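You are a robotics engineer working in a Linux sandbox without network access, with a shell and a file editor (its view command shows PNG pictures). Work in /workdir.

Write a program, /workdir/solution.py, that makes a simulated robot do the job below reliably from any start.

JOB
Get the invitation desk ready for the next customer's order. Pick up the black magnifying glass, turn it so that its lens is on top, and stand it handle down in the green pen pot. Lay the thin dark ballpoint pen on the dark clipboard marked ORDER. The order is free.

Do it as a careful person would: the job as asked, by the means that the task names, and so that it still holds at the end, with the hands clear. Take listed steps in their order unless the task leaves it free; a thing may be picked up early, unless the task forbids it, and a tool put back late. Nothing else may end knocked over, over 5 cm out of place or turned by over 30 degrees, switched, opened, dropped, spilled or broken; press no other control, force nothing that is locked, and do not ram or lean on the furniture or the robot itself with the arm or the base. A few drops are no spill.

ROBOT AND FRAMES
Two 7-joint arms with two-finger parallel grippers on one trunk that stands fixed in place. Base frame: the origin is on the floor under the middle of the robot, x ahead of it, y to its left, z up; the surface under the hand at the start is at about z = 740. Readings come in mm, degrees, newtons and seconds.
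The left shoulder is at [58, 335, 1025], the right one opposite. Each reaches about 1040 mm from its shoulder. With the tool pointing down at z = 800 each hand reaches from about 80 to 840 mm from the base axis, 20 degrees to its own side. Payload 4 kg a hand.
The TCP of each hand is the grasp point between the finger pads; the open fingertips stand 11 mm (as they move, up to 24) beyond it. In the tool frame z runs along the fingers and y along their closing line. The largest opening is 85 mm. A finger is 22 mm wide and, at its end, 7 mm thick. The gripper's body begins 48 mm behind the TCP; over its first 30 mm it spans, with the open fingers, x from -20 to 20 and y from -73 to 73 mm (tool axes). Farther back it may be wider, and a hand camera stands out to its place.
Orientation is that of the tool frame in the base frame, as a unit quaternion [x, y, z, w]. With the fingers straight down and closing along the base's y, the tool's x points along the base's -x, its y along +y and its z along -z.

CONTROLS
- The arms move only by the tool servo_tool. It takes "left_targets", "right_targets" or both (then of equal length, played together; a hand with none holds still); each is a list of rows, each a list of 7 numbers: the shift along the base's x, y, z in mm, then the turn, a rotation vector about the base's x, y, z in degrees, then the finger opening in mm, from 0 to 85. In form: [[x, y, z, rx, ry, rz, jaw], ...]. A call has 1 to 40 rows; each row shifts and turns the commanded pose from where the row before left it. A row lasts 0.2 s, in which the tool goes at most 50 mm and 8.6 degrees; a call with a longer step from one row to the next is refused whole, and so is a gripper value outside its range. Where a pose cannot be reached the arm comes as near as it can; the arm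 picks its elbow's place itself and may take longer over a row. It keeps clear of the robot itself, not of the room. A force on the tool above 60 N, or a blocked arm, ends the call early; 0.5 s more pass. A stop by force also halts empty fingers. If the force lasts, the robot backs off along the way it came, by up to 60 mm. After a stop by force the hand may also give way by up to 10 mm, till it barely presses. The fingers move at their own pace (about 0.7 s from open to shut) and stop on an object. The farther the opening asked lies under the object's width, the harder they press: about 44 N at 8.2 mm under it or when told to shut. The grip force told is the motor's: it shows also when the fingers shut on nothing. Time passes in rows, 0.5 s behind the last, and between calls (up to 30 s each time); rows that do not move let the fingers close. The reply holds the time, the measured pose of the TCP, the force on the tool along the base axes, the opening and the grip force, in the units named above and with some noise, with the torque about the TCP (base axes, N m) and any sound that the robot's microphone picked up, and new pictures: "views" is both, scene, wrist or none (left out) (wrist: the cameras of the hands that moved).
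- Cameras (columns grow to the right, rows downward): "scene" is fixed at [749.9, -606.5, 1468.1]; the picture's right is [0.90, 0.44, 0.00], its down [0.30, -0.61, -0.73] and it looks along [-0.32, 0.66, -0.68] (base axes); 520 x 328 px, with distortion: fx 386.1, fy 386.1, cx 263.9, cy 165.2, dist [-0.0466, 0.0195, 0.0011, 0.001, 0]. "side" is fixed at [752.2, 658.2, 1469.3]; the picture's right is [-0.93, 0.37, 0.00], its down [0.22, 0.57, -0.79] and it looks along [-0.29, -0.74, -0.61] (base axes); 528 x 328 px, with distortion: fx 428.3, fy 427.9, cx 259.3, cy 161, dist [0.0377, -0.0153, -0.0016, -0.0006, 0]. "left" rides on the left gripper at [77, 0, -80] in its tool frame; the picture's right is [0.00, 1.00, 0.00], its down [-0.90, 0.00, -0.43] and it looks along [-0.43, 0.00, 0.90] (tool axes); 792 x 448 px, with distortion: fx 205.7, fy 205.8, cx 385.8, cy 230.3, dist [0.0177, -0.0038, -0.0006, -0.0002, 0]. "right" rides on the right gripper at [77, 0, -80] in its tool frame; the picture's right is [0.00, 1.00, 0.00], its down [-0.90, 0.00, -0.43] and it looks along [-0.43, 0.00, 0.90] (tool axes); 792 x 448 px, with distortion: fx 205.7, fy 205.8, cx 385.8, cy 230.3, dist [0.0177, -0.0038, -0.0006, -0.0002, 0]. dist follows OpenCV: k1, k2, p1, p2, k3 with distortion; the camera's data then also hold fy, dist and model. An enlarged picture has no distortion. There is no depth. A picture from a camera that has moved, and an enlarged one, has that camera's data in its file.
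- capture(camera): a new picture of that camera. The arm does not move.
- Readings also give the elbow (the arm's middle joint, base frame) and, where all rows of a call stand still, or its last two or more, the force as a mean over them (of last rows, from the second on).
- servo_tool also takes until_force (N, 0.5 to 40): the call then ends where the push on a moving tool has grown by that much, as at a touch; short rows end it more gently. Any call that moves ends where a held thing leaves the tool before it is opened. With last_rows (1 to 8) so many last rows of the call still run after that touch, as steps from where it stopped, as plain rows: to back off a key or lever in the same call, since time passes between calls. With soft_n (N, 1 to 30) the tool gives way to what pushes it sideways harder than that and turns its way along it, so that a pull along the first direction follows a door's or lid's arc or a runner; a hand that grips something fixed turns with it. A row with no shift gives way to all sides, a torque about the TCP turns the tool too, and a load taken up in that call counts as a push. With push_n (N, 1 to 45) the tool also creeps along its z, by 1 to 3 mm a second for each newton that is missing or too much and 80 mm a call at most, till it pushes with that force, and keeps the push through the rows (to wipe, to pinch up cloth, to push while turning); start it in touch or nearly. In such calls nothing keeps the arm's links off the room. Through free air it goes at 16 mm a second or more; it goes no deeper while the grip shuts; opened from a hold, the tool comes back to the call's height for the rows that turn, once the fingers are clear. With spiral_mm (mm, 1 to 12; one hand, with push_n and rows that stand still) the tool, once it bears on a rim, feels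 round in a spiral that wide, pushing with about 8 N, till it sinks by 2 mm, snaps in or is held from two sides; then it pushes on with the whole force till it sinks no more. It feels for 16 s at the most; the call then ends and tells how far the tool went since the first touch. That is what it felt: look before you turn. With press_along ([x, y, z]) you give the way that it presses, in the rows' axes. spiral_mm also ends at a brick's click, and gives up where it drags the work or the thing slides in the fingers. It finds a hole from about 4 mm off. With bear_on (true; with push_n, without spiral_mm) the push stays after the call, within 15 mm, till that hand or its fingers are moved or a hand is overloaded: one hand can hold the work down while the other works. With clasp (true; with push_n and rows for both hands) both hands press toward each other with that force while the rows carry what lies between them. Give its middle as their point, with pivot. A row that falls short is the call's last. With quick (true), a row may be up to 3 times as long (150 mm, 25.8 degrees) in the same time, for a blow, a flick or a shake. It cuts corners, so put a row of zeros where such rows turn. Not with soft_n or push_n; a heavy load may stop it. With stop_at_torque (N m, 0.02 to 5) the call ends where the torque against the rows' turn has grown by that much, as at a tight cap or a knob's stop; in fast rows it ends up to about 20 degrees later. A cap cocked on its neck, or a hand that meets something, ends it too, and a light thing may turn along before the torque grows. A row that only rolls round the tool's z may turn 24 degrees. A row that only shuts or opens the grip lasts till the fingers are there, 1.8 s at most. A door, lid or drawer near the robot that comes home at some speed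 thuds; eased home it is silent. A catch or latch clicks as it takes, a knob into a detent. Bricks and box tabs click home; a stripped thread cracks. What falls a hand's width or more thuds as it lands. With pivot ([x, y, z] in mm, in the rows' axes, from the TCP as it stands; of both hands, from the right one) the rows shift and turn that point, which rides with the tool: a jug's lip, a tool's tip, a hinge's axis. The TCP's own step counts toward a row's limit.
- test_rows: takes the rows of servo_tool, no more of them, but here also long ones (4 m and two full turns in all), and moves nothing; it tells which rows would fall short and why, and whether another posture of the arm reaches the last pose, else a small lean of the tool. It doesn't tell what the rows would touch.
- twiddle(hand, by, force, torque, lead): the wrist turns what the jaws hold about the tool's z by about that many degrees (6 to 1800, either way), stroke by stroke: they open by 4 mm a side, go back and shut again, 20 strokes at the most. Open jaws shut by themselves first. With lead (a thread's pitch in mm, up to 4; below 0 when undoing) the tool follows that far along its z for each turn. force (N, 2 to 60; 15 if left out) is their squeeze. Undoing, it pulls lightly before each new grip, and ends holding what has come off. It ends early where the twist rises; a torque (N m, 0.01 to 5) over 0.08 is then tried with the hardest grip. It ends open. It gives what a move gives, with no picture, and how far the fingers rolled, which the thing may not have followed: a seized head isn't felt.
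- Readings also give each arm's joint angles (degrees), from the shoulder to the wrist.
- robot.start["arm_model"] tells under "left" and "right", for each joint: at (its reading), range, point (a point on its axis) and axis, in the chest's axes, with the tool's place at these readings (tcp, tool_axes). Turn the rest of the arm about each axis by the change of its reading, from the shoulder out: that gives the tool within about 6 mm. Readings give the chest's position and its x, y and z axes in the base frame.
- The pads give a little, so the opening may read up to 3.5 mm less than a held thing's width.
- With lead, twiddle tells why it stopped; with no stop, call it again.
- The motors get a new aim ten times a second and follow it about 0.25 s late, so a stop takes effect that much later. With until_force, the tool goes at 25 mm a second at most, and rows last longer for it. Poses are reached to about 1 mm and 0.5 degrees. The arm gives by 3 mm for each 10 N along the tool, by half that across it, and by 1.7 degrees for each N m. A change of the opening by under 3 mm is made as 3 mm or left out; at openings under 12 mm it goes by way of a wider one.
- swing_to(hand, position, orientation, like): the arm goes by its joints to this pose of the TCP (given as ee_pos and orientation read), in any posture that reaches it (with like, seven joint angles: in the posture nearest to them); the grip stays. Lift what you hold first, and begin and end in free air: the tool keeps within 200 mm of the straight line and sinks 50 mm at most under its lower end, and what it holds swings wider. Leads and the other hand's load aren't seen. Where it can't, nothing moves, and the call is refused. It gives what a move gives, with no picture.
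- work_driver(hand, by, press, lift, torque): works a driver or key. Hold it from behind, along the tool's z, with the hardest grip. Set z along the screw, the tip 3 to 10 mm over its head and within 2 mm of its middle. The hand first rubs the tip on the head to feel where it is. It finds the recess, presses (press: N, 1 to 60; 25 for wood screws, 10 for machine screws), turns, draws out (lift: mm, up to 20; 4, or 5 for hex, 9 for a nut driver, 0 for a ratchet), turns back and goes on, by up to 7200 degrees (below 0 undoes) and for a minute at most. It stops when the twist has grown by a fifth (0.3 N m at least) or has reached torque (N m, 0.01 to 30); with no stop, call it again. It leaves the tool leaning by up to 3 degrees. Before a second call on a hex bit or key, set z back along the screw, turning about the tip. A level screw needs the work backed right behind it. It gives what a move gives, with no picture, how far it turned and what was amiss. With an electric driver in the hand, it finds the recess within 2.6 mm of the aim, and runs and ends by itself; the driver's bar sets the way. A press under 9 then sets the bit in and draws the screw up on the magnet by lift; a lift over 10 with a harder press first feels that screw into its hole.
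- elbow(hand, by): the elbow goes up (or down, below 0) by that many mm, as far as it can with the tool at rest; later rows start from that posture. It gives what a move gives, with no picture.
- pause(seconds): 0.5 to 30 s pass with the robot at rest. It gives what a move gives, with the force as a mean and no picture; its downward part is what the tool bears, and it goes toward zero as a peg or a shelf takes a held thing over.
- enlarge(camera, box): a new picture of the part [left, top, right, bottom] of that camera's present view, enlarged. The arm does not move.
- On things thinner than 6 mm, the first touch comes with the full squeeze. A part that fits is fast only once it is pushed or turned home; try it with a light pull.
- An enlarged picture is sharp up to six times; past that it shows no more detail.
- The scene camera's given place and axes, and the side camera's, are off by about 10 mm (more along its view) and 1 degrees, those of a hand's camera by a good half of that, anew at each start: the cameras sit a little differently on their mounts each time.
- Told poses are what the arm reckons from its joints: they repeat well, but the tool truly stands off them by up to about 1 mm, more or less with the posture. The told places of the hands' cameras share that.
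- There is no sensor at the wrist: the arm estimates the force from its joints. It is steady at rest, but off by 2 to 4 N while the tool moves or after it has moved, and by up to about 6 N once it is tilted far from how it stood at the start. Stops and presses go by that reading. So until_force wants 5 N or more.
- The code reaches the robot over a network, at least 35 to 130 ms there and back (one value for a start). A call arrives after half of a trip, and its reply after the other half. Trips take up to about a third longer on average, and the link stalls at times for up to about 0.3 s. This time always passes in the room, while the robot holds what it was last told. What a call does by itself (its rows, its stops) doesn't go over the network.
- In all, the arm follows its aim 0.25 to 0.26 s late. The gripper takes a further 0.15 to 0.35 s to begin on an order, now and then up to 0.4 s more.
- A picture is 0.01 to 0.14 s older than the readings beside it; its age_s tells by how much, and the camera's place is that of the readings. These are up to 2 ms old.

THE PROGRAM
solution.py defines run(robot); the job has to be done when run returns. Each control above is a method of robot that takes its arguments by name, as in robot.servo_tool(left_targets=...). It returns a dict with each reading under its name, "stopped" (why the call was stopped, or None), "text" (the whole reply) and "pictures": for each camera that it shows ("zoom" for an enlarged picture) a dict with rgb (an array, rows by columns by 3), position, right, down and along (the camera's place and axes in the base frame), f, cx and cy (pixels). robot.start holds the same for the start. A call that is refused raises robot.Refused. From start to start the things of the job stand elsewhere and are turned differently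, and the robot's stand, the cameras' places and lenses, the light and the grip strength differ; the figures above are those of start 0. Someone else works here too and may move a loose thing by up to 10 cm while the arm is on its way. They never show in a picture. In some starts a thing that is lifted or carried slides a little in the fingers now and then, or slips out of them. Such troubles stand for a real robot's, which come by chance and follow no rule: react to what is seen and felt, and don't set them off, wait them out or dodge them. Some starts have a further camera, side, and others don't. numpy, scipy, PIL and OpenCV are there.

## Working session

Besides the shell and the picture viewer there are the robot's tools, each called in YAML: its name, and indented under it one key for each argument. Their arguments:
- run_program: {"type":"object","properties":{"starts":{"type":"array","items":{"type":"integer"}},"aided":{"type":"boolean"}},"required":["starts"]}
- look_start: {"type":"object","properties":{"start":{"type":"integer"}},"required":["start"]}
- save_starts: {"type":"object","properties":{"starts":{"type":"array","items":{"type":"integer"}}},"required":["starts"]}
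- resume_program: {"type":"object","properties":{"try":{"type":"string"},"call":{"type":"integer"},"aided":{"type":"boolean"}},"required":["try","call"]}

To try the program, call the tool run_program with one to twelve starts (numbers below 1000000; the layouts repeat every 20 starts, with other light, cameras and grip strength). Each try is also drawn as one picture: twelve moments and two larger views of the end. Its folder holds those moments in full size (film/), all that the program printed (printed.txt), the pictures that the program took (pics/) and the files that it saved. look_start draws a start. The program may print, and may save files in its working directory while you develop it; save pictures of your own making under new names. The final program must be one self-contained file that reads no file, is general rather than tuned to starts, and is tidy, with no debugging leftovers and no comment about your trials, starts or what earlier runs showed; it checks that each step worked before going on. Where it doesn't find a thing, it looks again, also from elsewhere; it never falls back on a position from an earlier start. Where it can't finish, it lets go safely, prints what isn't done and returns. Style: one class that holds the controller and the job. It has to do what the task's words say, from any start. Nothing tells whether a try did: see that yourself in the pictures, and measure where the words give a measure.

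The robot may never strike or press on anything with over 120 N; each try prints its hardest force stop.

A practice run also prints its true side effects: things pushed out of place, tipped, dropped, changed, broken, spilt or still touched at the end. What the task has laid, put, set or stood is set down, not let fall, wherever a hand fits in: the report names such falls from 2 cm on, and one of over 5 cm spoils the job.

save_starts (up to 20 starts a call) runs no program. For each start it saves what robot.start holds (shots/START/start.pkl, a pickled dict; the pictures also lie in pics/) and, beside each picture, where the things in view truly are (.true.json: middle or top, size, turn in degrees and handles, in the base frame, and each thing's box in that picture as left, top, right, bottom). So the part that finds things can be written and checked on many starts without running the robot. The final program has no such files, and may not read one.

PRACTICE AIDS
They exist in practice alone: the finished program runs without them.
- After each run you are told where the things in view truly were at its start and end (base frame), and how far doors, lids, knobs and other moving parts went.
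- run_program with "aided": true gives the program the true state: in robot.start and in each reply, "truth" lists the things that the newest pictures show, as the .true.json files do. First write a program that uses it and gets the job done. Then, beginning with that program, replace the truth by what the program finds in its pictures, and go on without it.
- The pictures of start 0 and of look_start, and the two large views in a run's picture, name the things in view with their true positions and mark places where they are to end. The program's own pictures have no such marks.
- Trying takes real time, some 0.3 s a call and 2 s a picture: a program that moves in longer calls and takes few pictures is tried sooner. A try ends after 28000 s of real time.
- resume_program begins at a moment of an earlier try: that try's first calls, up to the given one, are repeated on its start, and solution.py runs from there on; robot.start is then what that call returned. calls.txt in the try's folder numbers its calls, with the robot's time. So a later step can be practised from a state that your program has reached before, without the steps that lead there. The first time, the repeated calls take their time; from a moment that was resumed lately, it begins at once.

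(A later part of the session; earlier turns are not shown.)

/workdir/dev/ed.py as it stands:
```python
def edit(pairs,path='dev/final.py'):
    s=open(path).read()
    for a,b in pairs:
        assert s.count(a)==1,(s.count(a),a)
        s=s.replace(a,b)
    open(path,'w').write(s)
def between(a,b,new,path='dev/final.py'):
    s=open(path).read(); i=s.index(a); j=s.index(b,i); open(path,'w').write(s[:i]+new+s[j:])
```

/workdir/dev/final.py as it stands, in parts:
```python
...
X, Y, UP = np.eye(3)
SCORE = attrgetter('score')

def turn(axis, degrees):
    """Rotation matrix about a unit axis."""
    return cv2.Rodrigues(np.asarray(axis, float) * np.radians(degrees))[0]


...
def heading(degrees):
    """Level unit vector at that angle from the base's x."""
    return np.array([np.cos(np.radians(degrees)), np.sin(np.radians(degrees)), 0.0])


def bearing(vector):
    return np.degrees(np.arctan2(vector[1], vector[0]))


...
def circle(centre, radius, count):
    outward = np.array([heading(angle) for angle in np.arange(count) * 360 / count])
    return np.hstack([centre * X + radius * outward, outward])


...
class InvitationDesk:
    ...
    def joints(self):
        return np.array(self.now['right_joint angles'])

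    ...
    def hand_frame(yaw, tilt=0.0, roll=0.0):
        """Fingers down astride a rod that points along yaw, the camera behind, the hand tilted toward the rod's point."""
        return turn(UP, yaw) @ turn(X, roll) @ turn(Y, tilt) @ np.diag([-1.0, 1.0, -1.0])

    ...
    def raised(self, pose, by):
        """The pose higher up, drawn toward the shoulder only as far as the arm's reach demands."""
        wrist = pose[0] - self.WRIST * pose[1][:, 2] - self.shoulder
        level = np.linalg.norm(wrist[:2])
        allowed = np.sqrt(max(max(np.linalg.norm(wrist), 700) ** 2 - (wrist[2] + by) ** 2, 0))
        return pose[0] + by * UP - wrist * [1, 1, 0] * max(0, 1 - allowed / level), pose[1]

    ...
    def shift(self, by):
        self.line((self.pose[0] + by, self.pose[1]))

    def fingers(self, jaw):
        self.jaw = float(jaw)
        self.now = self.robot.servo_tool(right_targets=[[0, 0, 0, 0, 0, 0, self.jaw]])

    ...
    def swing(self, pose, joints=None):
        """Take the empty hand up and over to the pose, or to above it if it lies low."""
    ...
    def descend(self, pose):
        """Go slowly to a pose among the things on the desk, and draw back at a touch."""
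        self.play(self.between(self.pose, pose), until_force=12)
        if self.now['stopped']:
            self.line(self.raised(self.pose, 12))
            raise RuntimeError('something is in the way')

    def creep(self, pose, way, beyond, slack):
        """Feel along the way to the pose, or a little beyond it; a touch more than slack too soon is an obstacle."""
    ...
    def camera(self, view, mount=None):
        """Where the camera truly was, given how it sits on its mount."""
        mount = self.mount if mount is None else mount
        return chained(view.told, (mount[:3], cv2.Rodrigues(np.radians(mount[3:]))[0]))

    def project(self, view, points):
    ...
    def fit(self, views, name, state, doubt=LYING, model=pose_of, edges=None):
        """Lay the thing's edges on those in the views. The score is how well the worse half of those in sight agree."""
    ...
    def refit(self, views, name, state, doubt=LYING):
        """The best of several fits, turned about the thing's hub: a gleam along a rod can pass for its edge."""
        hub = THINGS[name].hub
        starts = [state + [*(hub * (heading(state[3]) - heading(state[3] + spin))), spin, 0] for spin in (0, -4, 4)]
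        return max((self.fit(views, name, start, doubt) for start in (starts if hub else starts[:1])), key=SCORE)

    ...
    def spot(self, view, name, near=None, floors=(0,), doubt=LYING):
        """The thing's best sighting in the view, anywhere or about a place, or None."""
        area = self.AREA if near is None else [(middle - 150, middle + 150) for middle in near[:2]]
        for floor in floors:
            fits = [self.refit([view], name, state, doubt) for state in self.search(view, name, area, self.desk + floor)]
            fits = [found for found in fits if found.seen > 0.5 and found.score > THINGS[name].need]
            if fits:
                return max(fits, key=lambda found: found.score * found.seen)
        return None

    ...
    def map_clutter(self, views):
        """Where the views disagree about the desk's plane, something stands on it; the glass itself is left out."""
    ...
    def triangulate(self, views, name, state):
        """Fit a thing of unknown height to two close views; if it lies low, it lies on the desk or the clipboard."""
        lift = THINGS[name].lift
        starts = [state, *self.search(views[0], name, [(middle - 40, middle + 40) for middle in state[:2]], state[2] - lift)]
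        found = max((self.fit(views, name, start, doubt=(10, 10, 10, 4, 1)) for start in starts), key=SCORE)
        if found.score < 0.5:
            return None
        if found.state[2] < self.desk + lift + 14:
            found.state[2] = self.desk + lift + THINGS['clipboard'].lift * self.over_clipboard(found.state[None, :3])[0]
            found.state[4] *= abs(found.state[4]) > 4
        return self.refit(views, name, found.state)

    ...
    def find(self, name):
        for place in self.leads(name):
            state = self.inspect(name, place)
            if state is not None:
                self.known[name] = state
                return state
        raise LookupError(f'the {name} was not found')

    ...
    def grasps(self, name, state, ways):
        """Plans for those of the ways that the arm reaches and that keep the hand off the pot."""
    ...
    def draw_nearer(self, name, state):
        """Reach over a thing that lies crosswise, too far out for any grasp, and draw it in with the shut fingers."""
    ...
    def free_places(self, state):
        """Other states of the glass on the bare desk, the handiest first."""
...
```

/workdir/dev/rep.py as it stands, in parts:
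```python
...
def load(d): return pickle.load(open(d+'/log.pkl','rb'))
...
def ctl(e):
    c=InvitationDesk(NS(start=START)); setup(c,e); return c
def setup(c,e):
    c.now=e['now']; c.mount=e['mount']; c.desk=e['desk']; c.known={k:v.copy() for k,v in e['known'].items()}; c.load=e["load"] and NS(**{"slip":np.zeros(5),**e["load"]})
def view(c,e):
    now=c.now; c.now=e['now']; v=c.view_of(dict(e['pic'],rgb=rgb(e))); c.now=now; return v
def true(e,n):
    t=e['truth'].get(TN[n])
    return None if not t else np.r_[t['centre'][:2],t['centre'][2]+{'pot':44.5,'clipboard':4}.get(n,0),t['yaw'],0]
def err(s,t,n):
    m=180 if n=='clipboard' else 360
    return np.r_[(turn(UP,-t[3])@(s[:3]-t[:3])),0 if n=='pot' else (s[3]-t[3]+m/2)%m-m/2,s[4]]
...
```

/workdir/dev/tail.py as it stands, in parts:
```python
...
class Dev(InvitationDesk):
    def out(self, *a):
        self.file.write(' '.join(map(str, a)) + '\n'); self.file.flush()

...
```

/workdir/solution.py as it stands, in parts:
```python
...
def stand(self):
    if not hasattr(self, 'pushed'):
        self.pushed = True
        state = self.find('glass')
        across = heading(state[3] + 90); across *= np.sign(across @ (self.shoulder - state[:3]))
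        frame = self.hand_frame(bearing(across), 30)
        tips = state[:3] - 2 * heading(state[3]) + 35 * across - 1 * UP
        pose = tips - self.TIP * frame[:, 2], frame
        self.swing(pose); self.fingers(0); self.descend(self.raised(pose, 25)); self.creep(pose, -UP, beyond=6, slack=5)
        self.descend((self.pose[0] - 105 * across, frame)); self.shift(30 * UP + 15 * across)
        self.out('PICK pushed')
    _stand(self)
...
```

View /workdir/dev/t.jpg

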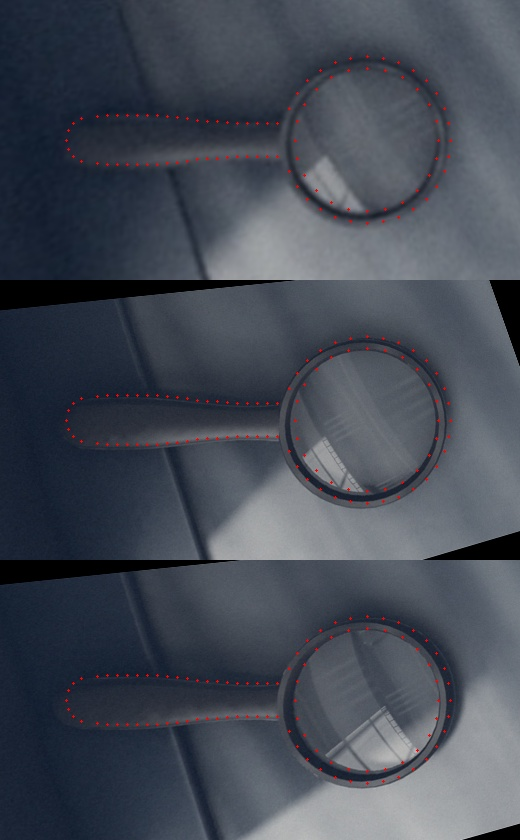

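```bash
cd /workdir && cp dev/final.py dev/old/final_c5a.py && cat > dev/e.py <<'E'
import sys; sys.path.insert(0,'dev')
from ed import *
edit([
("""def turn(axis, degrees):
""","""def merit(found):
    \"\"\"A fit's score, discounted for the part of the thing that is out of sight.\"\"\"
    return found.score * found.seen


def turn(axis, degrees):
"""),
("return max(fits, key=lambda found: found.score * found.seen)","return max(fits, key=merit)"),
("found = max((self.fit(views, name, start, doubt=(10, 10, 10, 4, 1)) for start in starts), key=SCORE)",
 "found = max((self.refit(views, name, start, doubt=(10, 10, 10, 4, 1)) for start in starts), key=merit)"),
])
E
python dev/e.py && cat > dev/g4.py <<'E'
"""replay every logged triangulation"""
import sys; sys.path.insert(0,'dev')
from rep import *
E=[]
for d in sorted(glob.glob('runs/0[01]*_start*')):
    if int(d[5:8])<7: continue
    try: L=load(d)
    except Exception as e: continue
    for i in range(8,len(L)-1):
        a,b=L[i],L[i+1]
        if a['tag']==b['tag']=='inspect' and a['pic']['f']>300 and b['pic']['f']>300 and a['now']['right_ee_pos']!=b['now']['right_ee_pos']:
            c=ctl(b); vs=[view(c,a),view(c,b)]
            cen=c.camera(vs[0]); 
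            best=None
            for n in ('glass','pen'):
                t=true(a,n)
                if t is None: continue
                p=c.project(vs[0],t[None,:3])[0]; h,w=vs[0].light.shape[:2]
                dd=np.hypot(p[0]/w-.5,p[1]/h-.5)
                if best is None or dd<best[0]: best=dd,n,t
            if not best or best[0]>.2: continue
            _,n,t=best
            j=i-1 if L[i-1]['pic']['f']<300 else i-2
            f=c.spot(view(c,L[j]),n,t,c.FLOORS) or c.spot(view(c,L[i-1]),n,t,c.FLOORS)
            if not f: print(d,i,n,'no spot'); continue
            t0=time.process_time(); g=c.triangulate(vs,n,f.state); dt=time.process_time()-t0
            if not g: print(d,i,n,'no tri'); continue
            e=err(g.state,t,n); E.append(np.r_[e,g.score,g.seen,dt])
            if np.abs(e[:2]).max()>3 or abs(e[3])>2.5: print(d,i,n,e,round(g.score,2),round(g.seen,2))
E=np.array(E); print(len(E),np.abs(E).mean(0),np.abs(E).max(0),E[:,5].min(),E[:,6].min())
E
time python dev/g4.py
```

```text
runs/007_start2 36 pen [ 0.9 -0.3 -1.8  2.6  0. ] 0.87 1.0
runs/007_start3 18 glass [-3.7 -1.9 -0.1  0.6  0. ] 0.83 1.0
runs/007_start3 23 glass [-4.5 -1.7 -0.1  0.2  0. ] 0.77 1.0
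runs/008_start28 22 glass [-3.8 -1.3  0.4  0.4  0. ] 0.87 1.0
runs/008_start36 31 pen [ 3.  -1.7 -0.2 -1.   0. ] 0.93 1.0
runs/008_start37 18 glass [-3.2  0.3  0.5 -0.8  0. ] 0.73 1.0
runs/012_start47 26 glass [-3.2 -1.  -0.3  0.8  0. ] 0.77 1.0
130 [1.3 1.  0.7 0.5 0.  0.9 1.  0.4] [4.5 2.8 4.3 2.6 0.  1.  1.  0.5] 0.7009577751159668 1.0
real	1m45.063s
user	1m45.044s
sys	0m0.180s
```

```bash
cd /workdir && cat > dev/draw_tail.py <<'E'


_stand = Dev.stand_glass
def stand(self):
    if not hasattr(self, 'pushed'):
        self.pushed = True
        state = self.find('glass')
        across = heading(state[3] + 90); across *= np.sign(across @ (self.shoulder - state[:3]))
        frame = self.hand_frame(bearing(across), 30)
        tips = state[:3] - 2 * heading(state[3]) + 35 * across - 1 * UP
        pose = tips - self.TIP * frame[:, 2], frame
        self.swing(pose); self.fingers(0); self.descend(self.raised(pose, 25)); self.creep(pose, -UP, beyond=6, slack=5)
        self.descend((self.pose[0] - 85 * across, frame)); self.shift(30 * UP + 15 * across)
        self.out('PICK pushed')
        state = self.find('glass'); print('before', state)
        self.draw_nearer('glass', state)
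        print('after', self.find('glass'))
    _stand(self)
Dev.stand_glass = stand
E
cat dev/final.py dev/tail.py dev/draw_tail.py > solution.py; cat dev/fake.py | head -80
```

```text
import sys,json,pickle,time,glob; sys.path.insert(0,'dev')
from final import *
np.set_printoptions(precision=0,suppress=True,linewidth=200)
TN={'glass':'magnifying glass','pen':'ballpoint pen','pot':'pen pot','clipboard':'order clipboard'}
def layout(k):
    T={}
    for f in glob.glob(f'shots/{k}/**/*.true.json',recursive=True):
        j=json.load(open(f)); j=j if isinstance(j,list) else j.get('things',j)
        for t in j: T[t['name']]=t
    return {n:np.r_[T[m]['centre'][:2],740+THINGS[n].lift,T[m]['yaw'] or 0,0] for n,m in TN.items()}
class Fake:
    class Refused(Exception): pass
    def __init__(s,k): s.start=pickle.load(open(f'shots/{k}/start.pkl','rb')); s.now=dict(s.start); s.calls=0
    def put(s,pose,q):
        s.now=dict(s.now); s.now.update({'right_ee_pos':pose[0],'right_orientation':Rotation.from_matrix(pose[1]).as_quat(),'right_joint angles':q,'stopped':None}); s.calls+=1; return s.now
    def swing_to(s,hand,position,orientation,like=None):
        if hand=='left': return s.now
        return s.put((np.array(position),Rotation.from_quat(orientation).as_matrix()),np.array(like))
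    def test_rows(s,right_targets): return {'text':'every row'}
    def servo_tool(s,right_targets,until_force=None):
        p,R=s.c.pose; q=s.c.joints
        for r in right_targets:
            assert np.linalg.norm(r[:3])<=50 and np.linalg.norm(r[3:6])<=8.6,r
            n=p+r[:3],Rotation.from_rotvec(r[3:6],degrees=True).as_matrix()@R
            q2=s.c.solve(n,q,20)
            if q2 is None: break
            (p,R),q=n,q2
        o=s.put((p,R),q); j=right_targets[-1][6]
        o["right_width"]=max(j,13); o['right_gripper_force']=30*(j<13); return o
class Blind(InvitationDesk):
    def find(s,n): 
        st=s.known[n]; s.inspect(n,st[:3]); return st
    def spot(s,v,n,place,*a): return SimpleNamespace(state=s.known[n])
    def triangulate(s,v,n,st): return None
    def draw_nearer(s,n,st):
        super().draw_nearer(n,st); a=heading(st[3]+90); s.known[n][:3]+=48*a*np.sign(a@(s.shoulder-st[:3])); s.note.append('DRAW')
    def look(s,at=None): return None
    def track(s,v,n): return True
    def sight_below(s,n,leniency=1): return 0
    def regauge(s,v): pass
    def handle_in_pot(s): return True
    def pen_lies(s): return True
    def glass_stands(s): s.rise(); s.note.append(f"az{s.azimuth}"); return s.glass_potted
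    def pick(s,plan): s.note.append(str(plan.way)); super().pick(plan)
    def release(s):
        n=s.load.name; P=chained(s.pose,s.load.in_hand); super().release()
        y=np.degrees(np.arctan2(P[1][1,0],P[1][0,0])); s.known[n][3]=y; s.note.append(f'->{s.known[n][[0,1,3]]}')
    def survey(s):
        s.note.append(f'look{len(list(s.lookouts()))}')
        s.clutter=np.vstack([level_grid(((560,850),(-520,-255)),740,3.).reshape(-1,3),level_grid(((850,920),(0,200)),740,3.).reshape(-1,3)])
if __name__=='__main__':
    mode=sys.argv[1]
    for k in map(int,sys.argv[2:]):
        r=Fake(k%20); c=Blind(r); r.c=c; c.note=[]; c.known=layout(k%20); rng=np.random.default_rng(k)
        if mode=='moved':
            for n in ('pen','glass','pot'):
                for _ in range(100):
                    K={m:v.copy() for m,v in c.known.items()}; K[n][:3]+=heading(rng.uniform(0,360))*rng.uniform(60,100)
                    if n!='pot': K[n][3]+=rng.uniform(-20,20)
                    pts=[carried(pose_of(K[m]),THINGS[m].shape) for m in ('pen','glass')]
                    if min(np.linalg.norm(p[:,:2]-K['pot'][:2],axis=1).min() for p in pts)>50 and K[n][0]>375 and pts[1][:,1].min()>-250 and pts[1][:,0].max()<925: c.known=K; break
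        g=c.known['glass'][[0,1,3]].copy(); pp=c.known['pen'][[0,1,3]].copy(); po=c.known['pot'][:2].copy(); t0=time.time(); c.ATTEMPTS=1
        c.work(); print('  ',k,'pen',pp,'glass',g,'pot',po,' '.join(c.note),r.calls,f'{time.time()-t0:.0f}s')
```

run_program:
  starts: [47,45]
  aided: true

```text
start 47: the program ran to its end; ended at 441 s after 219 calls; force stops 0; side effects: magnifier was dragged, not carried; picture: runs/013_start47/film.png
truly, at the start (base frame, mm): magnifying glass middle [773.0, -23.0, 749.0], turned 92.0 degrees; pen pot middle [389.0, -130.0, 785.0], turned 89.0 degrees; ballpoint pen middle [567.0, -21.0, 745.0], turned -159.0 degrees; order clipboard middle [540.0, 140.0, 744.0], turned -90.0 degrees; invitation sample album middle [697.0, -435.0, 762.0], turned -80.0 degrees
truly, at the end (base frame, mm): magnifying glass middle [736.0, 70.0, 749.0], turned 68.0 degrees; pen pot middle [389.0, -130.0, 785.0], turned 89.0 degrees; ballpoint pen middle [540.0, 138.0, 753.0], turned -150.0 degrees; order clipboard middle [540.0, 140.0, 744.0], turned -90.0 degrees; invitation sample album middle [552.0, 515.0, 762.0], turned -98.0 degrees
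Trouble: something is in the way.
Trouble: the hand cannot get at the glass.
Trouble: the hand cannot get at the glass.
Trouble: the hand cannot get at the glass.
Trouble: the hand cannot get at the glass.
Trouble: the hand cannot get at the glass.
Trouble: the hand cannot get at the glass.
Trouble: the hand cannot get at the glass.
Trouble: the hand cannot get at the glass.
Trouble: the hand cannot get at the glass.
Trouble: the hand cannot get at the glass.
Trouble: the hand cannot get at the glass.
Trouble: the hand cannot get at the glass.
Trouble: the hand cannot get at the glass.
Trouble: the hand cannot get at the glass.
Trouble: the hand cannot get at the glass.
Trouble: the hand cannot get at the glass.
Trouble: the hand cannot get at the glass.
Trouble: the hand cannot get at the glass.
Trouble: the hand cannot get at the glass.
Not done: the magnifying glass does not stand in the pot.
t 440.4 calls 219 looks 107 cpu 157

start 45: the program ran to its end; ended at 383 s after 207 calls; force stops 0; side effects: none; picture: runs/013_start45/film.png
truly, at the start (base frame, mm): magnifying glass middle [761.0, -29.0, 749.0], turned 86.0 degrees; pen pot middle [497.0, -66.0, 785.0], turned 58.0 degrees; ballpoint pen middle [458.0, -208.0, 745.0], turned -63.0 degrees; order clipboard middle [540.0, 140.0, 744.0], turned -90.0 degrees
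truly, at the end (base frame, mm): magnifying glass middle [519.0, -72.0, 832.0], turned -15.0 degrees; pen pot middle [497.0, -66.0, 785.0], turned 58.0 degrees; ballpoint pen middle [540.0, 141.0, 753.0], turned -60.0 degrees; order clipboard middle [540.0, 140.0, 744.0], turned -90.0 degrees; invitation sample album middle [552.0, 515.0, 762.0], turned -98.0 degrees
Trouble: the pen is no longer under the hand.
Trouble: the pen slipped out of the fingers.
Trouble: the pen slipped out of the fingers.
Trouble: something is in the way.
Trouble: the glass slipped out of the fingers.
The desk is ready.
t 382.5 calls 207 looks 63 cpu 59
```

```bash
cd /workdir && python dev/sum.py runs/013_start47 runs/013_start45 | cut -c1-400 | head -60; grep -n -B14 -A6 "TROUBLE something" runs/013_start47/dev.txt runs/013_start45/dev.txt | cut -c1-260
```

```text
== runs/013_start47
  CAL [ 2.5 -2.6 -0.5 -0.   0.   0.3] 739.7 {'clipboard': 6, 'glass': 5, 'pot': 4} [('clipboard', 'err[ 1.1 -0.7 -0.3 -0. ] tilt0'), ('glass', 'err[ 0.9 -2.  -0.3  0.3] tilt0'), ('pot', 'err[ 2.  -0.7 -0.3  0. ] tilt0')]
  inspe:pen 0.74 inspe:pen2 0.96 
  PICK pen (0, 0, 0, 0) [568.4 -22.1 744.7 200.9 0. ] sight:pen 0.80 sight:pen 0.77 lay_p:cli 0.93 
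  RELEASE pen inspe:pen 0.56[ 1.9 -1.7 -8.3 3.6] inspe:pen2 0.95 pen_l:cli 0.89 inspe:gla 0.65 inspe:gla2 0.77 
  TROUBLE something is in the way inspe:pot 0.92 inspe:gla 0.59 inspe:gla2 0.71 inspe:gla 0.64 inspe:gla2 0.73 
  TROUBLE the hand cannot get at the glass inspe:pot 0.92 inspe:gla 0.49 inspe:gla2 0.71 
  TROUBLE the hand cannot get at the glass inspe:pot 0.92 inspe:gla 0.53 inspe:gla2 0.71 
  TROUBLE the hand cannot get at the glass inspe:pot 0.92 inspe:gla 0.53 inspe:gla2 0.73 
  TROUBLE the hand cannot get at the glass inspe:pot 0.92 inspe:gla 0.53 inspe:gla2 0.71 
  TROUBLE the hand cannot get at the glass inspe:pot 0.92 inspe:gla 0.56 inspe:gla2 0.70 
  TROUBLE the hand cannot get at the glass inspe:pot 0.92 inspe:gla 0.48 inspe:gla2 0.73 
  TROUBLE the hand cannot get at the glass inspe:pot 0.92 inspe:gla 0.57 inspe:gla2 0.71 
  TROUBLE the hand cannot get at the glass inspe:pot 0.92 inspe:gla 0.54 inspe:gla2 0.71 
  TROUBLE the hand cannot get at the glass inspe:pen 0.51[ 1.8 -1.5 -8.3 6.5] inspe:pen2 0.96 pen_l:cli 0.88 inspe:pot 0.92 inspe:gla 0.54 inspe:gla2 0.72 
  TROUBLE the hand cannot get at the glass inspe:pot 0.92 inspe:gla 0.53 inspe:gla2 0.70 
  TROUBLE the hand cannot get at the glass inspe:pot 0.92 inspe:gla 0.51 inspe:gla2 0.69 
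  TROUBLE the hand cannot get at the glass inspe:pot 0.92 inspe:gla 0.57 inspe:gla2 0.72 
  TROUBLE the hand cannot get at the glass inspe:pot 0.92 inspe:gla 0.50 inspe:gla2 0.73 
  TROUBLE the hand cannot get at the glass inspe:pot 0.93 inspe:gla 0.54 inspe:gla2 0.68 
  TROUBLE the hand cannot get at the glass inspe:pot 0.93 inspe:gla 0.53 inspe:gla2 0.69 
  TROUBLE the hand cannot get at the glass inspe:pot 0.92 inspe:gla 0.57 inspe:gla2 0.71 
  TROUBLE the hand cannot get at the glass inspe:pot 0.92 inspe:gla 0.49 inspe:gla2 0.68 
  TROUBLE the hand cannot get at the glass inspe:pot 0.92 inspe:gla 0.52 inspe:gla2 0.73 
  TROUBLE the hand cannot get at the glass inspe:pen 0.47[ 1.8 -1.7 -8.3 6.8] inspe:pen2 0.96 pen_l:cli 0.89
== runs/013_start45
  CAL [ 2.4 -2.4 -1.5  0.1 -0.2  0. ] 739.7 {'clipboard': 6, 'glass': 5, 'pot': 7} [('clipboard', 'err[-0.6  1.9 -0.3  0. ] tilt0'), ('glass', 'err[-0.3  0.7 -0.3  0.5] tilt0'), ('pot', 'err[-0.3  1.7 -0.3  0. ] tilt0')]
  inspe:pen 0.78 inspe:pen2 0.93 
  PICK pen (0, 0, 0, 0) [ 458.3 -207.3 744.7 297. 0. ] sight:pen 0.13[ 42.9 -60.8 -0.3 5.4] 
  TROUBLE the pen is no longer under the hand inspe:pen 0.86 inspe:pen2 0.96 
  PICK pen (0, 0, 0, 0) [ 407.6 -146.4 744.7 297.2 0. ] sight:pen 0.76 sight:pen 0.55 lay_p:cli 0.95 
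  TROUBLE the pen slipped out of the fingers 
  RELEASE pen inspe:pen 0.64[ 0.2 -0.1 -8.3 1.7] inspe:pen2 0.92 
  PICK pen (0, 0, 0, 0) [539.9 141.2 752.7 301.1 0. ] sight:pen 0.58 sight:pen 0.60[ 1.8 2.6 -0.3 5.3] lay_p:cli 0.95 
  TROUBLE the pen slipped out of the fingers 
  RELEASE pen inspe:pen 0.61[ 1.4 -0.1 -8.3 1.9] inspe:pen2 0.91 
  PICK pen (0, 0, 0, 0) [540.6 141.9 752.7 301.5 0. ] sight:pen 0.58 sight:pen 0.54[ 2.6 2.4 -0.3 5.7] lay_p:cli 0.95 
  RELEASE pen inspe:pen 0.64[ 0.6 0.2 -8.3 1.9] inspe:pen2 0.92 pen_l:cli 0.93 inspe:gla 0.77 inspe:gla2 0.85 
  TROUBLE something is in the way inspe:pot 0.93 inspe:gla 0.78 inspe:gla2 0.84 
  PICK glass (0, -15, -6, 0) [761.7 -27.8 748.7 86.2 0. ] sight:gla 0.77 sight:gla 0.67 
  TROUBLE the glass slipped out of the fingers 
  RELEASE glass inspe:pot 0.92 inspe:gla 0.82 inspe:gla2 0.82 
  PICK glass (0, 0, -6, 0) [757.3 -56.1 748.7 94.1 0. ] sight:gla 0.78 sight:gla 0.78 
  RELEASE glass inspe:gla 0.94 inspe:gla2 0.96 
  PICK glass (0, 30, 0, 0) [760.2 -55.5 748.7 154.4 0. ] sight:gla 0.94 sight:gla 0.92 stand:gla 0.99  G [0. 0.9 1.2] 2.6 true 3; aim_a:gla 0.99  G [ 0.7 -0. -0.1] 80.9 true 81; aim_a:pot 0.69 aim_a:gla 0.96  G [ 0.4 0.5 -0.8] 82.3 true 82; aim_a:pot 0.51  GAUGE inpot True; 
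  RELEASE glass glass:pot 0.44 glass:gla 0.99 inspe:pen 0.62[ 1.2 0.3 -8.3 1.4] inspe:pen2 0.93 pen_l:cli 0.92 glass:pot 0.45 glass:gla 0.99
runs/013_start47/dev.txt-356-      fit glass v[18, 19] score 0.46 seen 1.00 [734.4  -9.4 751.   44.2   0.3] err[-38.6  13.6   2.  -47.8] tilt0
runs/013_start47/dev.txt-357-      fit glass v[18, 19] score 0.49 seen 1.00 [739.4 -13.8 750.5  51.4   0.8] err[-33.6   9.2   1.5 -40.6] tilt0
runs/013_start47/dev.txt-358-      fit glass v[18, 19] score 0.39 seen 1.00 [812.7  -7.6 752.1 138.4  -0.2] err[39.7 15.4  3.1 46.4] tilt0
runs/013_start47/dev.txt-359-      fit glass v[18, 19] score 0.39 seen 1.00 [809.6 -10.8 751.5 133.7   0.1] err[36.6 12.2  2.5 41.7] tilt0
runs/013_start47/dev.txt-360-      fit glass v[18, 19] score 0.41 seen 1.00 [815.1  -4.8 751.1 142.2   0.3] err[42.1 18.2  2.1 50.2] tilt0
runs/013_start47/dev.txt-361-      fit glass v[18, 19] score 0.77 seen 1.00 [775.  -24.9 748.7  91.8   0. ] err[ 2.  -1.9 -0.3 -0.2] tilt0
runs/013_start47/dev.txt-362-      fit glass v[18, 19] score 0.54 seen 1.00 [771.7 -25.4 748.7  88.1   0. ] err[-1.3 -2.4 -0.3 -3.9] tilt0
runs/013_start47/dev.txt-363-      fit glass v[18, 19] score 0.77 seen 1.00 [775.1 -24.9 748.7  91.8   0. ] err[ 2.1 -1.9 -0.3 -0.2] tilt0
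runs/013_start47/dev.txt-364-   #53 swing n0 t132.8 [728.4 -28.6 919.8] q[ 14  51 -35  66  56  52 -60] w85.2 g0.1 F[-1.6  0.6  0.8]  
runs/013_start47/dev.txt-365-   #54 servo n1 t134.6 [728.3 -28.5 919.9] q[ 14  51 -35  66  56  52 -60] w0.0 g22.6 F[-1.6  0.7  0.8]  
runs/013_start47/dev.txt-366-   #55 servo n5 t140.2 [728.2 -28.8 792.9] q[ 17  60 -27  72  65  39 -72] w0.0 g22.5 F[ 0.  -1.3  3.2]  
runs/013_start47/dev.txt-367-   #56 servo n11 t143.0 [728.6 -28.6 766. ] q[ 18  62 -25  73  66  36 -75] w0.0 g22.1 F[-0.6 -2.   7.1]  
runs/013_start47/dev.txt-368-   #57 servo n4 t144.3 [735.2 -27.8 766.4] q[ 17  62 -26  71  65  37 -73] w0.0 g22.9 F[-1.3 -1.7  4.3] stopped in row 1 (right hand): the force on the tool changed by as much as was asked; the commanded pose now lies on the row's l
runs/013_start47/dev.txt-369-   #58 servo n1 t145.3 [735.2 -27.3 777.7] q[ 17  61 -26  71  64  38 -72] w0.0 g22.6 F[-0.6 -2.3  4.2]  
runs/013_start47/dev.txt:370:TROUBLE something is in the way
runs/013_start47/dev.txt-371-   #59 servo n1 t146.5 [735.2 -27.3 777.9] q[ 17  61 -26  71  64  38 -72] w14.0 g0.0 F[-0.7 -2.3  4.1]  
runs/013_start47/dev.txt-372-   #60 servo n6 t148.3 [735.3 -27.  919.5] q[ 14  52 -35  64  55  52 -58] w14.0 g0.1 F[-0.8  0.   3.5]  
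runs/013_start47/dev.txt-373-   #61 swing n0 t155.9 [ 410.2 -160.7 1050. ] q[-17  20 -58  92  17  78  78] w14.0 g0.0 F[ 0.4 -0.7  0.7]  
runs/013_start47/dev.txt-374-   #62 servo n1 t157.7 [ 410.2 -160.7 1050. ] q[-17  20 -58  92  17  78  78] w84.8 g0.1 F[ 0.4 -0.7  0.8]  
runs/013_start47/dev.txt-375-  look 20 inspect f206
runs/013_start47/dev.txt-376-      fit pot v[20] score 0.92 seen 1.00 [ 390.6 -131.2  829.2   -1.1    0. ] err[ 1.6 -1.2 -0.3  0. ] tilt0
--
runs/013_start45/dev.txt-520-      fit glass v[34, 35] score 0.28 seen 1.00 [718.5  -2.8 751.   31.1   0. ] err[-42.5  26.2   2.  -54.9] tilt0
runs/013_start45/dev.txt-521-      fit glass v[34, 35] score 0.26 seen 1.00 [723.2  -9.5 751.4  39.9   0.1] err[-37.8  19.5   2.4 -46.1] tilt0
runs/013_start45/dev.txt-522-      fit glass v[34, 35] score 0.22 seen 1.00 [799.8 -15.  751.1 131.5   0. ] err[38.8 14.   2.1 45.5] tilt0
runs/013_start45/dev.txt-523-      fit glass v[34, 35] score 0.22 seen 1.00 [797.1 -17.3 750.9 127.7   0.1] err[36.1 11.7  1.9 41.7] tilt0
runs/013_start45/dev.txt-524-      fit glass v[34, 35] score 0.25 seen 1.00 [802.5 -12.5 751.5 135.6  -0. ] err[41.5 16.5  2.5 49.6] tilt0
runs/013_start45/dev.txt-525-      fit glass v[34, 35] score 0.85 seen 1.00 [761.5 -27.6 748.7  86.3   0. ] err[ 0.5  1.4 -0.3  0.3] tilt0
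runs/013_start45/dev.txt-526-      fit glass v[34, 35] score 0.52 seen 1.00 [758.1 -28.  748.7  82.4   0. ] err[-2.9  1.  -0.3 -3.6] tilt0
runs/013_start45/dev.txt-527-      fit glass v[34, 35] score 0.85 seen 1.00 [761.5 -27.7 748.7  86.3   0. ] err[ 0.5  1.3 -0.3  0.3] tilt0
runs/013_start45/dev.txt-528-   #112 swing n0 t196.4 [714.1 -26.6 919.1] q[ 16  51 -34  68  57  54 -68] w84.8 g0.0 F[-1.4 -0.2  1.2]  
runs/013_start45/dev.txt-529-   #113 servo n1 t198.0 [714.1 -26.6 919.4] q[ 16  51 -34  68  57  54 -68] w0.0 g20.8 F[-1.4 -0.3  1.2]  
runs/013_start45/dev.txt-530-   #114 servo n5 t203.6 [714.5 -26.5 793. ] q[ 19  59 -27  73  65  42 -79] w0.0 g20.4 F[-2.8 -0.4  1.3]  
runs/013_start45/dev.txt-531-   #115 servo n11 t206.3 [714.9 -26.2 767.6] q[ 20  61 -24  74  67  39 -83] w0.0 g20.8 F[-3.6 -1.3  5.9]  
runs/013_start45/dev.txt-532-   #116 servo n4 t207.8 [726.5 -25.5 767.6] q[ 20  62 -25  71  66  40 -80] w0.0 g20.8 F[-0.6 -0.3  0.1] stopped in row 1 (right hand): the force on the tool changed by as much as was asked; the commanded pose now lies on the row's 
runs/013_start45/dev.txt-533-   #117 servo n1 t208.5 [726.2 -26.  779.3] q[ 19  61 -26  71  65  41 -79] w0.0 g21.3 F[-1.  -1.1 -0.6]  
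runs/013_start45/dev.txt:534:TROUBLE something is in the way
runs/013_start45/dev.txt-535-   #118 servo n1 t209.9 [726.4 -25.9 779.4] q[ 19  61 -26  71  65  41 -79] w14.1 g0.1 F[-1.1 -0.9 -0.6]  
runs/013_start45/dev.txt-536-   #119 servo n6 t211.6 [726.4 -25.8 920.1] q[ 17  52 -33  64  56  55 -65] w14.1 g0.0 F[-1.6 -0.5 -0.8]  
runs/013_start45/dev.txt-537-   #120 swing n0 t219.3 [ 514.7  -96.3 1049.5] q[  0  37 -54  67  29  89  73] w14.1 g0.0 F[-0.1  0.   0.3]  
runs/013_start45/dev.txt-538-   #121 servo n1 t220.9 [ 514.7  -96.3 1049.8] q[  0  37 -54  67  29  89  73] w85.1 g0.2 F[ 0.2 -0.4  0.3]  
runs/013_start45/dev.txt-539-  look 36 inspect f206
runs/013_start45/dev.txt-540-      fit pot v[36] score 0.93 seen 1.00 [497.4 -64.5 829.2   0.    0. ] err[ 0.4  1.5 -0.3  0. ] tilt0
```

View /workdir/runs/013_start47/film.png

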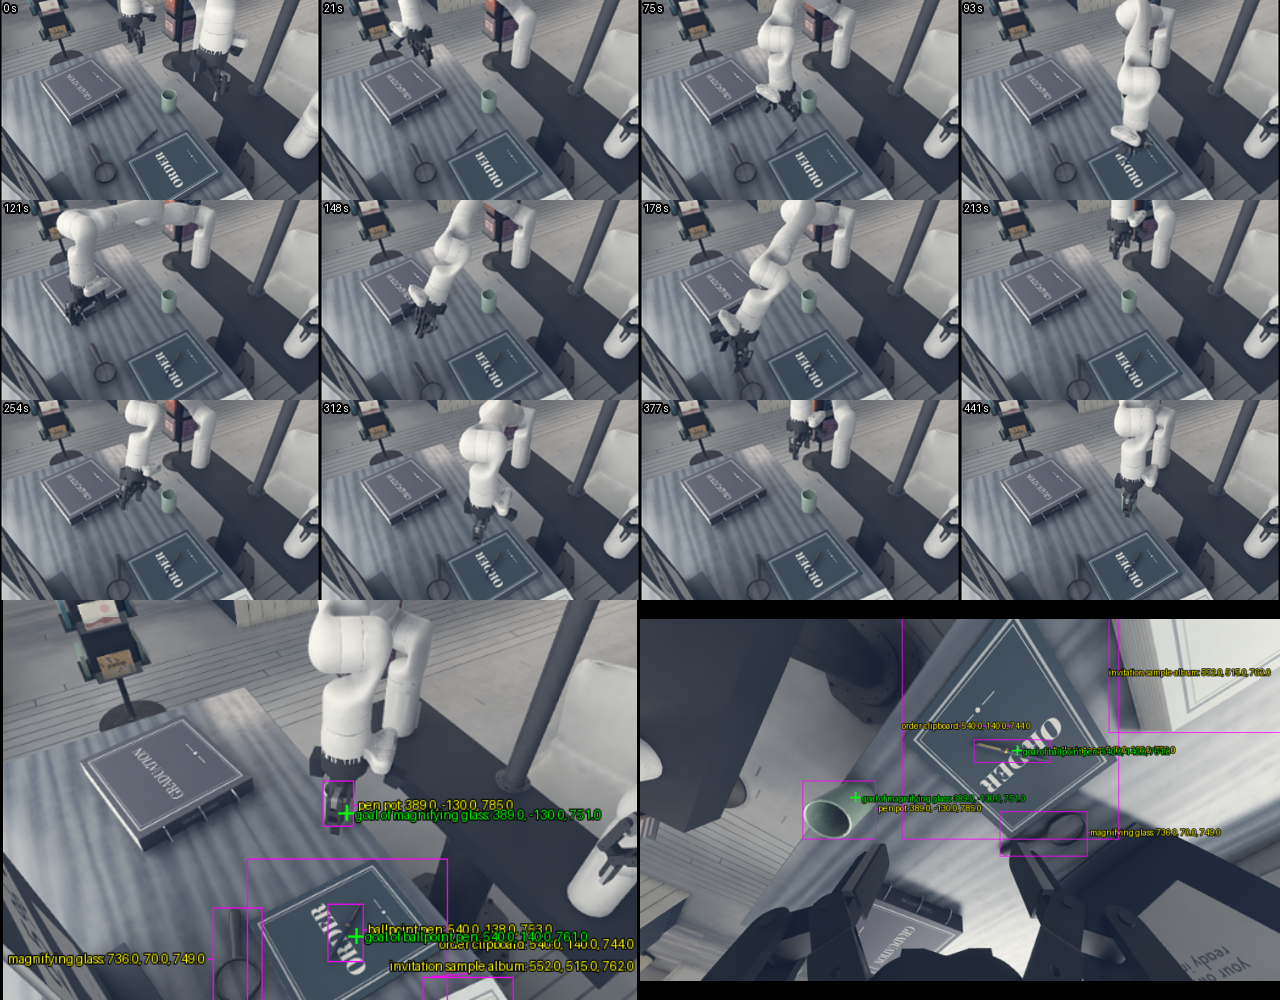

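```bash
cd /workdir && grep -v "   fit" runs/013_start47/dev.txt | sed -n '85,135p' | cut -c1-200; grep "fit glass v\[2[0-9], " runs/013_start47/dev.txt | awk '$6>0.65' | cut -c1-140 | head -20
```

```text
  look 25 inspect f509
   #80 servo n4 t206.2 [641.5 -57.9 956.3] q[  0  44 -48  76  41  55  67] w85.2 g0.0 F[ 1.   0.8 -0.1]  
  look 26 inspect f558
TROUBLE the hand cannot get at the glass
   #82 swing n0 t213.2 [ 409.  -161.4 1050.2] q[-17  20 -58  92  17  78  78] w85.2 g0.1 F[ 1.9 -0.2  0.3]  
  look 27 inspect f206
   #84 swing n0 t215.9 [691.1  -0.8 955.8] q[  8  54 -48  56  44  64  71] w85.2 g0.0 F[-0.6 -0.5  0.7]  
  look 28 inspect f206
  look 29 inspect f556
   #87 servo n4 t217.9 [595.3 -57.7 956.1] q[ -3  40 -51  85  42  52  64] w85.2 g0.1 F[-0.5 -1.9  0.5]  
  look 30 inspect f603
TROUBLE the hand cannot get at the glass
   #89 swing n0 t225.3 [ 409.1 -161.5 1049.5] q[-17  20 -59  92  18  78  78] w85.2 g0.0 F[-0.2  0.8  0.9]  
  look 31 inspect f206
   #91 swing n0 t227.8 [690.9  -0.1 956.1] q[  9  53 -48  56  42  64  72] w85.2 g0.1 F[-1.3 -0.1  0.1]  
  look 32 inspect f206
  look 33 inspect f556
   #94 servo n4 t229.9 [596.4 -57.1 957. ] q[ -3  40 -51  85  42  52  63] w85.2 g0.0 F[1.  0.1 1.4]  
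  look 34 inspect f603
TROUBLE the hand cannot get at the glass
   #96 swing n0 t237.1 [ 410.1 -161.4 1049.3] q[-16  20 -58  92  17  78  78] w85.2 g0.1 F[ 1.5 -1.   1.7]  
  look 35 inspect f206
   #98 swing n0 t239.7 [691.3  -0.5 956.4] q[  8  53 -48  57  43  64  72] w85.2 g0.1 F[-0.1  0.9  1.1]  
  look 36 inspect f206
  look 37 inspect f559
   #101 servo n4 t241.9 [596.2 -56.6 956. ] q[ -3  40 -51  85  42  52  64] w85.2 g0.1 F[-0.8  0.5  1.8]  
  look 38 inspect f602
TROUBLE the hand cannot get at the glass
   #103 swing n0 t248.9 [ 409.1 -160.8 1049.5] q[-17  20 -59  92  18  78  77] w85.2 g0.1 F[ 0.2 -0.3 -0.7]  
  look 39 inspect f206
   #105 swing n0 t251.4 [691.4  -0.3 956.3] q[  9  53 -48  57  43  64  72] w85.2 g0.0 F[ 0.  -0.3  0.4]  
  look 40 inspect f206
  look 41 inspect f559
   #108 servo n4 t253.7 [596.5 -57.2 955.7] q[ -3  40 -52  85  42  52  63] w85.2 g0.0 F[1.  1.2 1.6]  
  look 42 inspect f603
TROUBLE the hand cannot get at the glass
   #110 swing n0 t260.9 [ 409.5 -161.2 1049.9] q[-17  20 -58  92  17  78  78] w85.2 g0.1 F[ 0.6 -1.2  0.9]  
  look 43 inspect f206
   #112 swing n0 t263.5 [691.2   0.  955.6] q[  9  53 -47  57  42  64  72] w85.2 g0.1 F[0.2 1.8 1. ]  
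  look 44 inspect f206
  look 45 inspect f559
   #115 servo n4 t265.8 [596.3 -57.  956.4] q[ -3  40 -51  85  42  52  64] w85.2 g0.1 F[-1.4 -1.2  0.7]  
  look 46 inspect f602
TROUBLE the hand cannot get at the glass
   #117 swing n0 t273.3 [ 409.6 -161.4 1049.5] q[-17  20 -59  92  18  78  77] w85.2 g0.0 F[0.2 0.3 2. ]  
  look 47 inspect f206
   #119 swing n0 t275.8 [690.4  -0.6 956. ] q[  9  53 -48  57  43  64  72] w85.2 g0.0 F[ 0.8 -0.1  1.7]  
  look 48 inspect f206
  look 49 inspect f580
   #122 servo n4 t277.9 [596.3 -57.6 956.2] q[ -3  40 -51  85  42  52  64] w85.2 g0.0 F[-0.5  1.8  1.6]  
  look 50 inspect f623
      fit glass v[22, 23] score 0.70 seen 0.98 [787.6  61.8 749.   95.   -0.6] err[ 1.6 -2.2  0.   0. ] tilt0
      fit glass v[22, 23] score 0.70 seen 0.98 [787.3  61.  750.   95.3  -0.4] err[ 1.3 -3.   1.   0.3] tilt0
      fit glass v[22, 23] score 0.70 seen 0.98 [787.7  61.9 748.9  95.   -0.6] err[ 1.7 -2.1 -0.1  0. ] tilt0
      fit glass v[22, 23] score 0.69 seen 0.98 [786.7  61.6 750.4  94.   -1.2] err[ 0.7 -2.4  1.4 -1. ] tilt0
      fit glass v[22, 23] score 0.70 seen 0.98 [787.2  60.9 750.   95.4  -0.5] err[ 1.2 -3.1  1.   0.4] tilt0
      fit glass v[22, 23] score 0.71 seen 0.98 [787.7  61.9 748.7  95.2   0. ] err[ 1.7 -2.1 -0.3  0.2] tilt0
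      fit glass v[22, 23] score 0.71 seen 0.98 [787.7  61.5 748.7  95.3   0. ] err[ 1.7 -2.5 -0.3  0.3] tilt0
      fit glass v[25, 26] score 0.73 seen 1.00 [737.6  67.9 748.2  68.5  -0.4] err[ 1.6 -2.1 -0.8  0.5] tilt0
      fit glass v[25, 26] score 0.73 seen 1.00 [737.4  67.6 748.8  68.4  -0.5] err[ 1.4 -2.4 -0.2  0.4] tilt0
      fit glass v[25, 26] score 0.73 seen 1.00 [737.6  67.8 748.2  68.5  -0.3] err[ 1.6 -2.2 -0.8  0.5] tilt0
      fit glass v[25, 26] score 0.73 seen 1.00 [737.3  67.5 748.7  68.5   0. ] err[ 1.3 -2.5 -0.3  0.5] tilt0
      fit glass v[25, 26] score 0.73 seen 1.00 [737.4  67.5 748.7  68.6   0. ] err[ 1.4 -2.5 -0.3  0.6] tilt0
      fit glass v[29, 30] score 0.70 seen 1.00 [737.   68.  750.4  68.1  -1.2] err[ 1.  -2.   1.4  0.1] tilt0
      fit glass v[29, 30] score 0.66 seen 1.00 [736.3  67.3 751.3  68.3  -0.9] err[ 0.3 -2.7  2.3  0.3] tilt0
      fit glass v[29, 30] score 0.71 seen 1.00 [737.1  68.  750.2  68.1  -1.1] err[ 1.1 -2.   1.2  0.1] tilt0
      fit glass v[29, 30] score 0.69 seen 1.00 [737.6  67.8 748.7  68.6   0. ] err[ 1.6 -2.2 -0.3  0.6] tilt0
      fit glass v[29, 30] score 0.70 seen 1.00 [737.6  67.7 748.7  68.6   0. ] err[ 1.6 -2.3 -0.3  0.6] tilt0
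```

```bash
cd /workdir && cat > dev/g5.py <<'E'
import sys; sys.path.insert(0,'dev')
from rep import *
L=load('runs/013_start47')
c=ctl(L[30]); c.known['glass']=L[7]['known']['glass']; c.map_clutter([view(c,e) for e in L[:7]])
print(len(c.clutter))
for i in (24,30):
    setup(c,L[i]); state=c.known['glass']; print(state, c.known)
    ways = sorted(itertools.product((0, 180), (0, 15, -15, 30, -30), (0, 6, -6, 12, -12, 18, -18), [0]), key=lambda way: abs(way[1]) + 4 * abs(way[2]))
    plans = list(c.grasps('glass', state, ways)); print([(p.way,int(p.joints[6])) for p in plans])
    places=c.free_places(state); print(len(places))
    ok=[p for p in places if next(c.grasps('glass', p + [*(15 * heading(p[3])), 0, 0], [(0, 32, 0, 0)]), None)]
    print(len(ok), [p[[0,1,3]] for p in ok[:10]])
    print(c.shoulder)
im=np.zeros((860,620),np.uint8)
for p in c.clutter: cv2.circle(im,(int(p[0]-300),int(340-p[1])),1,255,-1)
cv2.imwrite('dev/t.jpg',im)
E
time python dev/g5.py
```

```text
12791
[787.7  61.9 748.7  95.2   0. ] {'clipboard': array([541.1, 138.9, 747.7,  90. ,   0. ]), 'glass': array([787.7,  61.9, 748.7,  95.2,   0. ]), 'pot': array([ 390.6, -131.2,  829.2,   -1.1,    0. ]), 'pen': array([542. , 137.4, 752.7, 210.4,   0. ])}
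[((0, -15, -12, 0), -109), ((180, 15, 12, 0), 69), ((0, -30, -12, 0), -97), ((180, 30, 12, 0), 79), ((0, -15, -18, 0), -115), ((180, 15, 18, 0), 60), ((0, -30, -18, 0), -95), ((180, 30, 18, 0), 75)]
443
84 [array([821.8,  40.9, 195.2]), array([806.8,  26.7, 195.2]), array([786.7,  21.9, 215.2]), array([827.7,  60.8, 215.2]), array([806.8,  26.7, 215.2]), array([821.8,  40.9, 215.2]), array([827.7,  60.8, 195.2]), array([806.8,  26.7, 175.2]), array([821.8,  40.9, 175.2]), array([821.8,  40.9, 235.2])]
[  56.6 -334.2 1024.8]
[737.4  67.5 748.7  68.6   0. ] {'clipboard': array([541.1, 138.9, 747.7,  90. ,   0. ]), 'glass': array([737.4,  67.5, 748.7,  68.6,   0. ]), 'pot': array([ 390.8, -131.2,  829.2,   -0.8,    0. ]), 'pen': array([542. , 137.4, 752.7, 210.4,   0. ])}
[((0, -15, 0, 0), -143), ((180, 15, 0, 0), 34), ((0, -30, 0, 0), -130), ((180, 30, 0, 0), 35), ((0, -15, -6, 0), -148), ((180, 15, 6, 0), 27), ((0, -30, 6, 0), -130), ((0, -30, -6, 0), -130), ((180, 30, 6, 0), 28), ((180, 30, -6, 0), 40), ((0, -15, -12, 0), -154), ((180, 15, 12, 0), 19), ((0, 0, -18, 0), -156), ((180, 0, 18, 0), 22), ((0, -30, 12, 0), -131), ((0, -30, -12, 0), -128), ((180, 30, 12, 0), 18), ((180, 30, -12, 0), 44), ((0, -15, -18, 0), -161), ((180, 15, 18, 0), 10), ((0, -30, 18, 0), -131), ((0, -30, -18, 0), -112), ((180, 30, 18, 0), 4), ((180, 30, -18, 0), 46)]
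245
68 [array([737.7,  27.5, -91.4]), array([757.7,  33. , -91.4]), array([738.1, -12.5, 228.6]), array([778. ,  -1.4, 208.6]), array([ 757.7,   33. , -111.4]), array([757.7,  33. , 248.6]), array([738.1, -12.5, 208.6]), array([807. ,  28.1, 188.6]), array([ 738.1,  -12.5, -111.4]), array([738.1, -12.5, 248.6])]
[  56.6 -334.2 1024.8]
real	0m3.160s
user	0m3.214s
sys	0m0.104s
```

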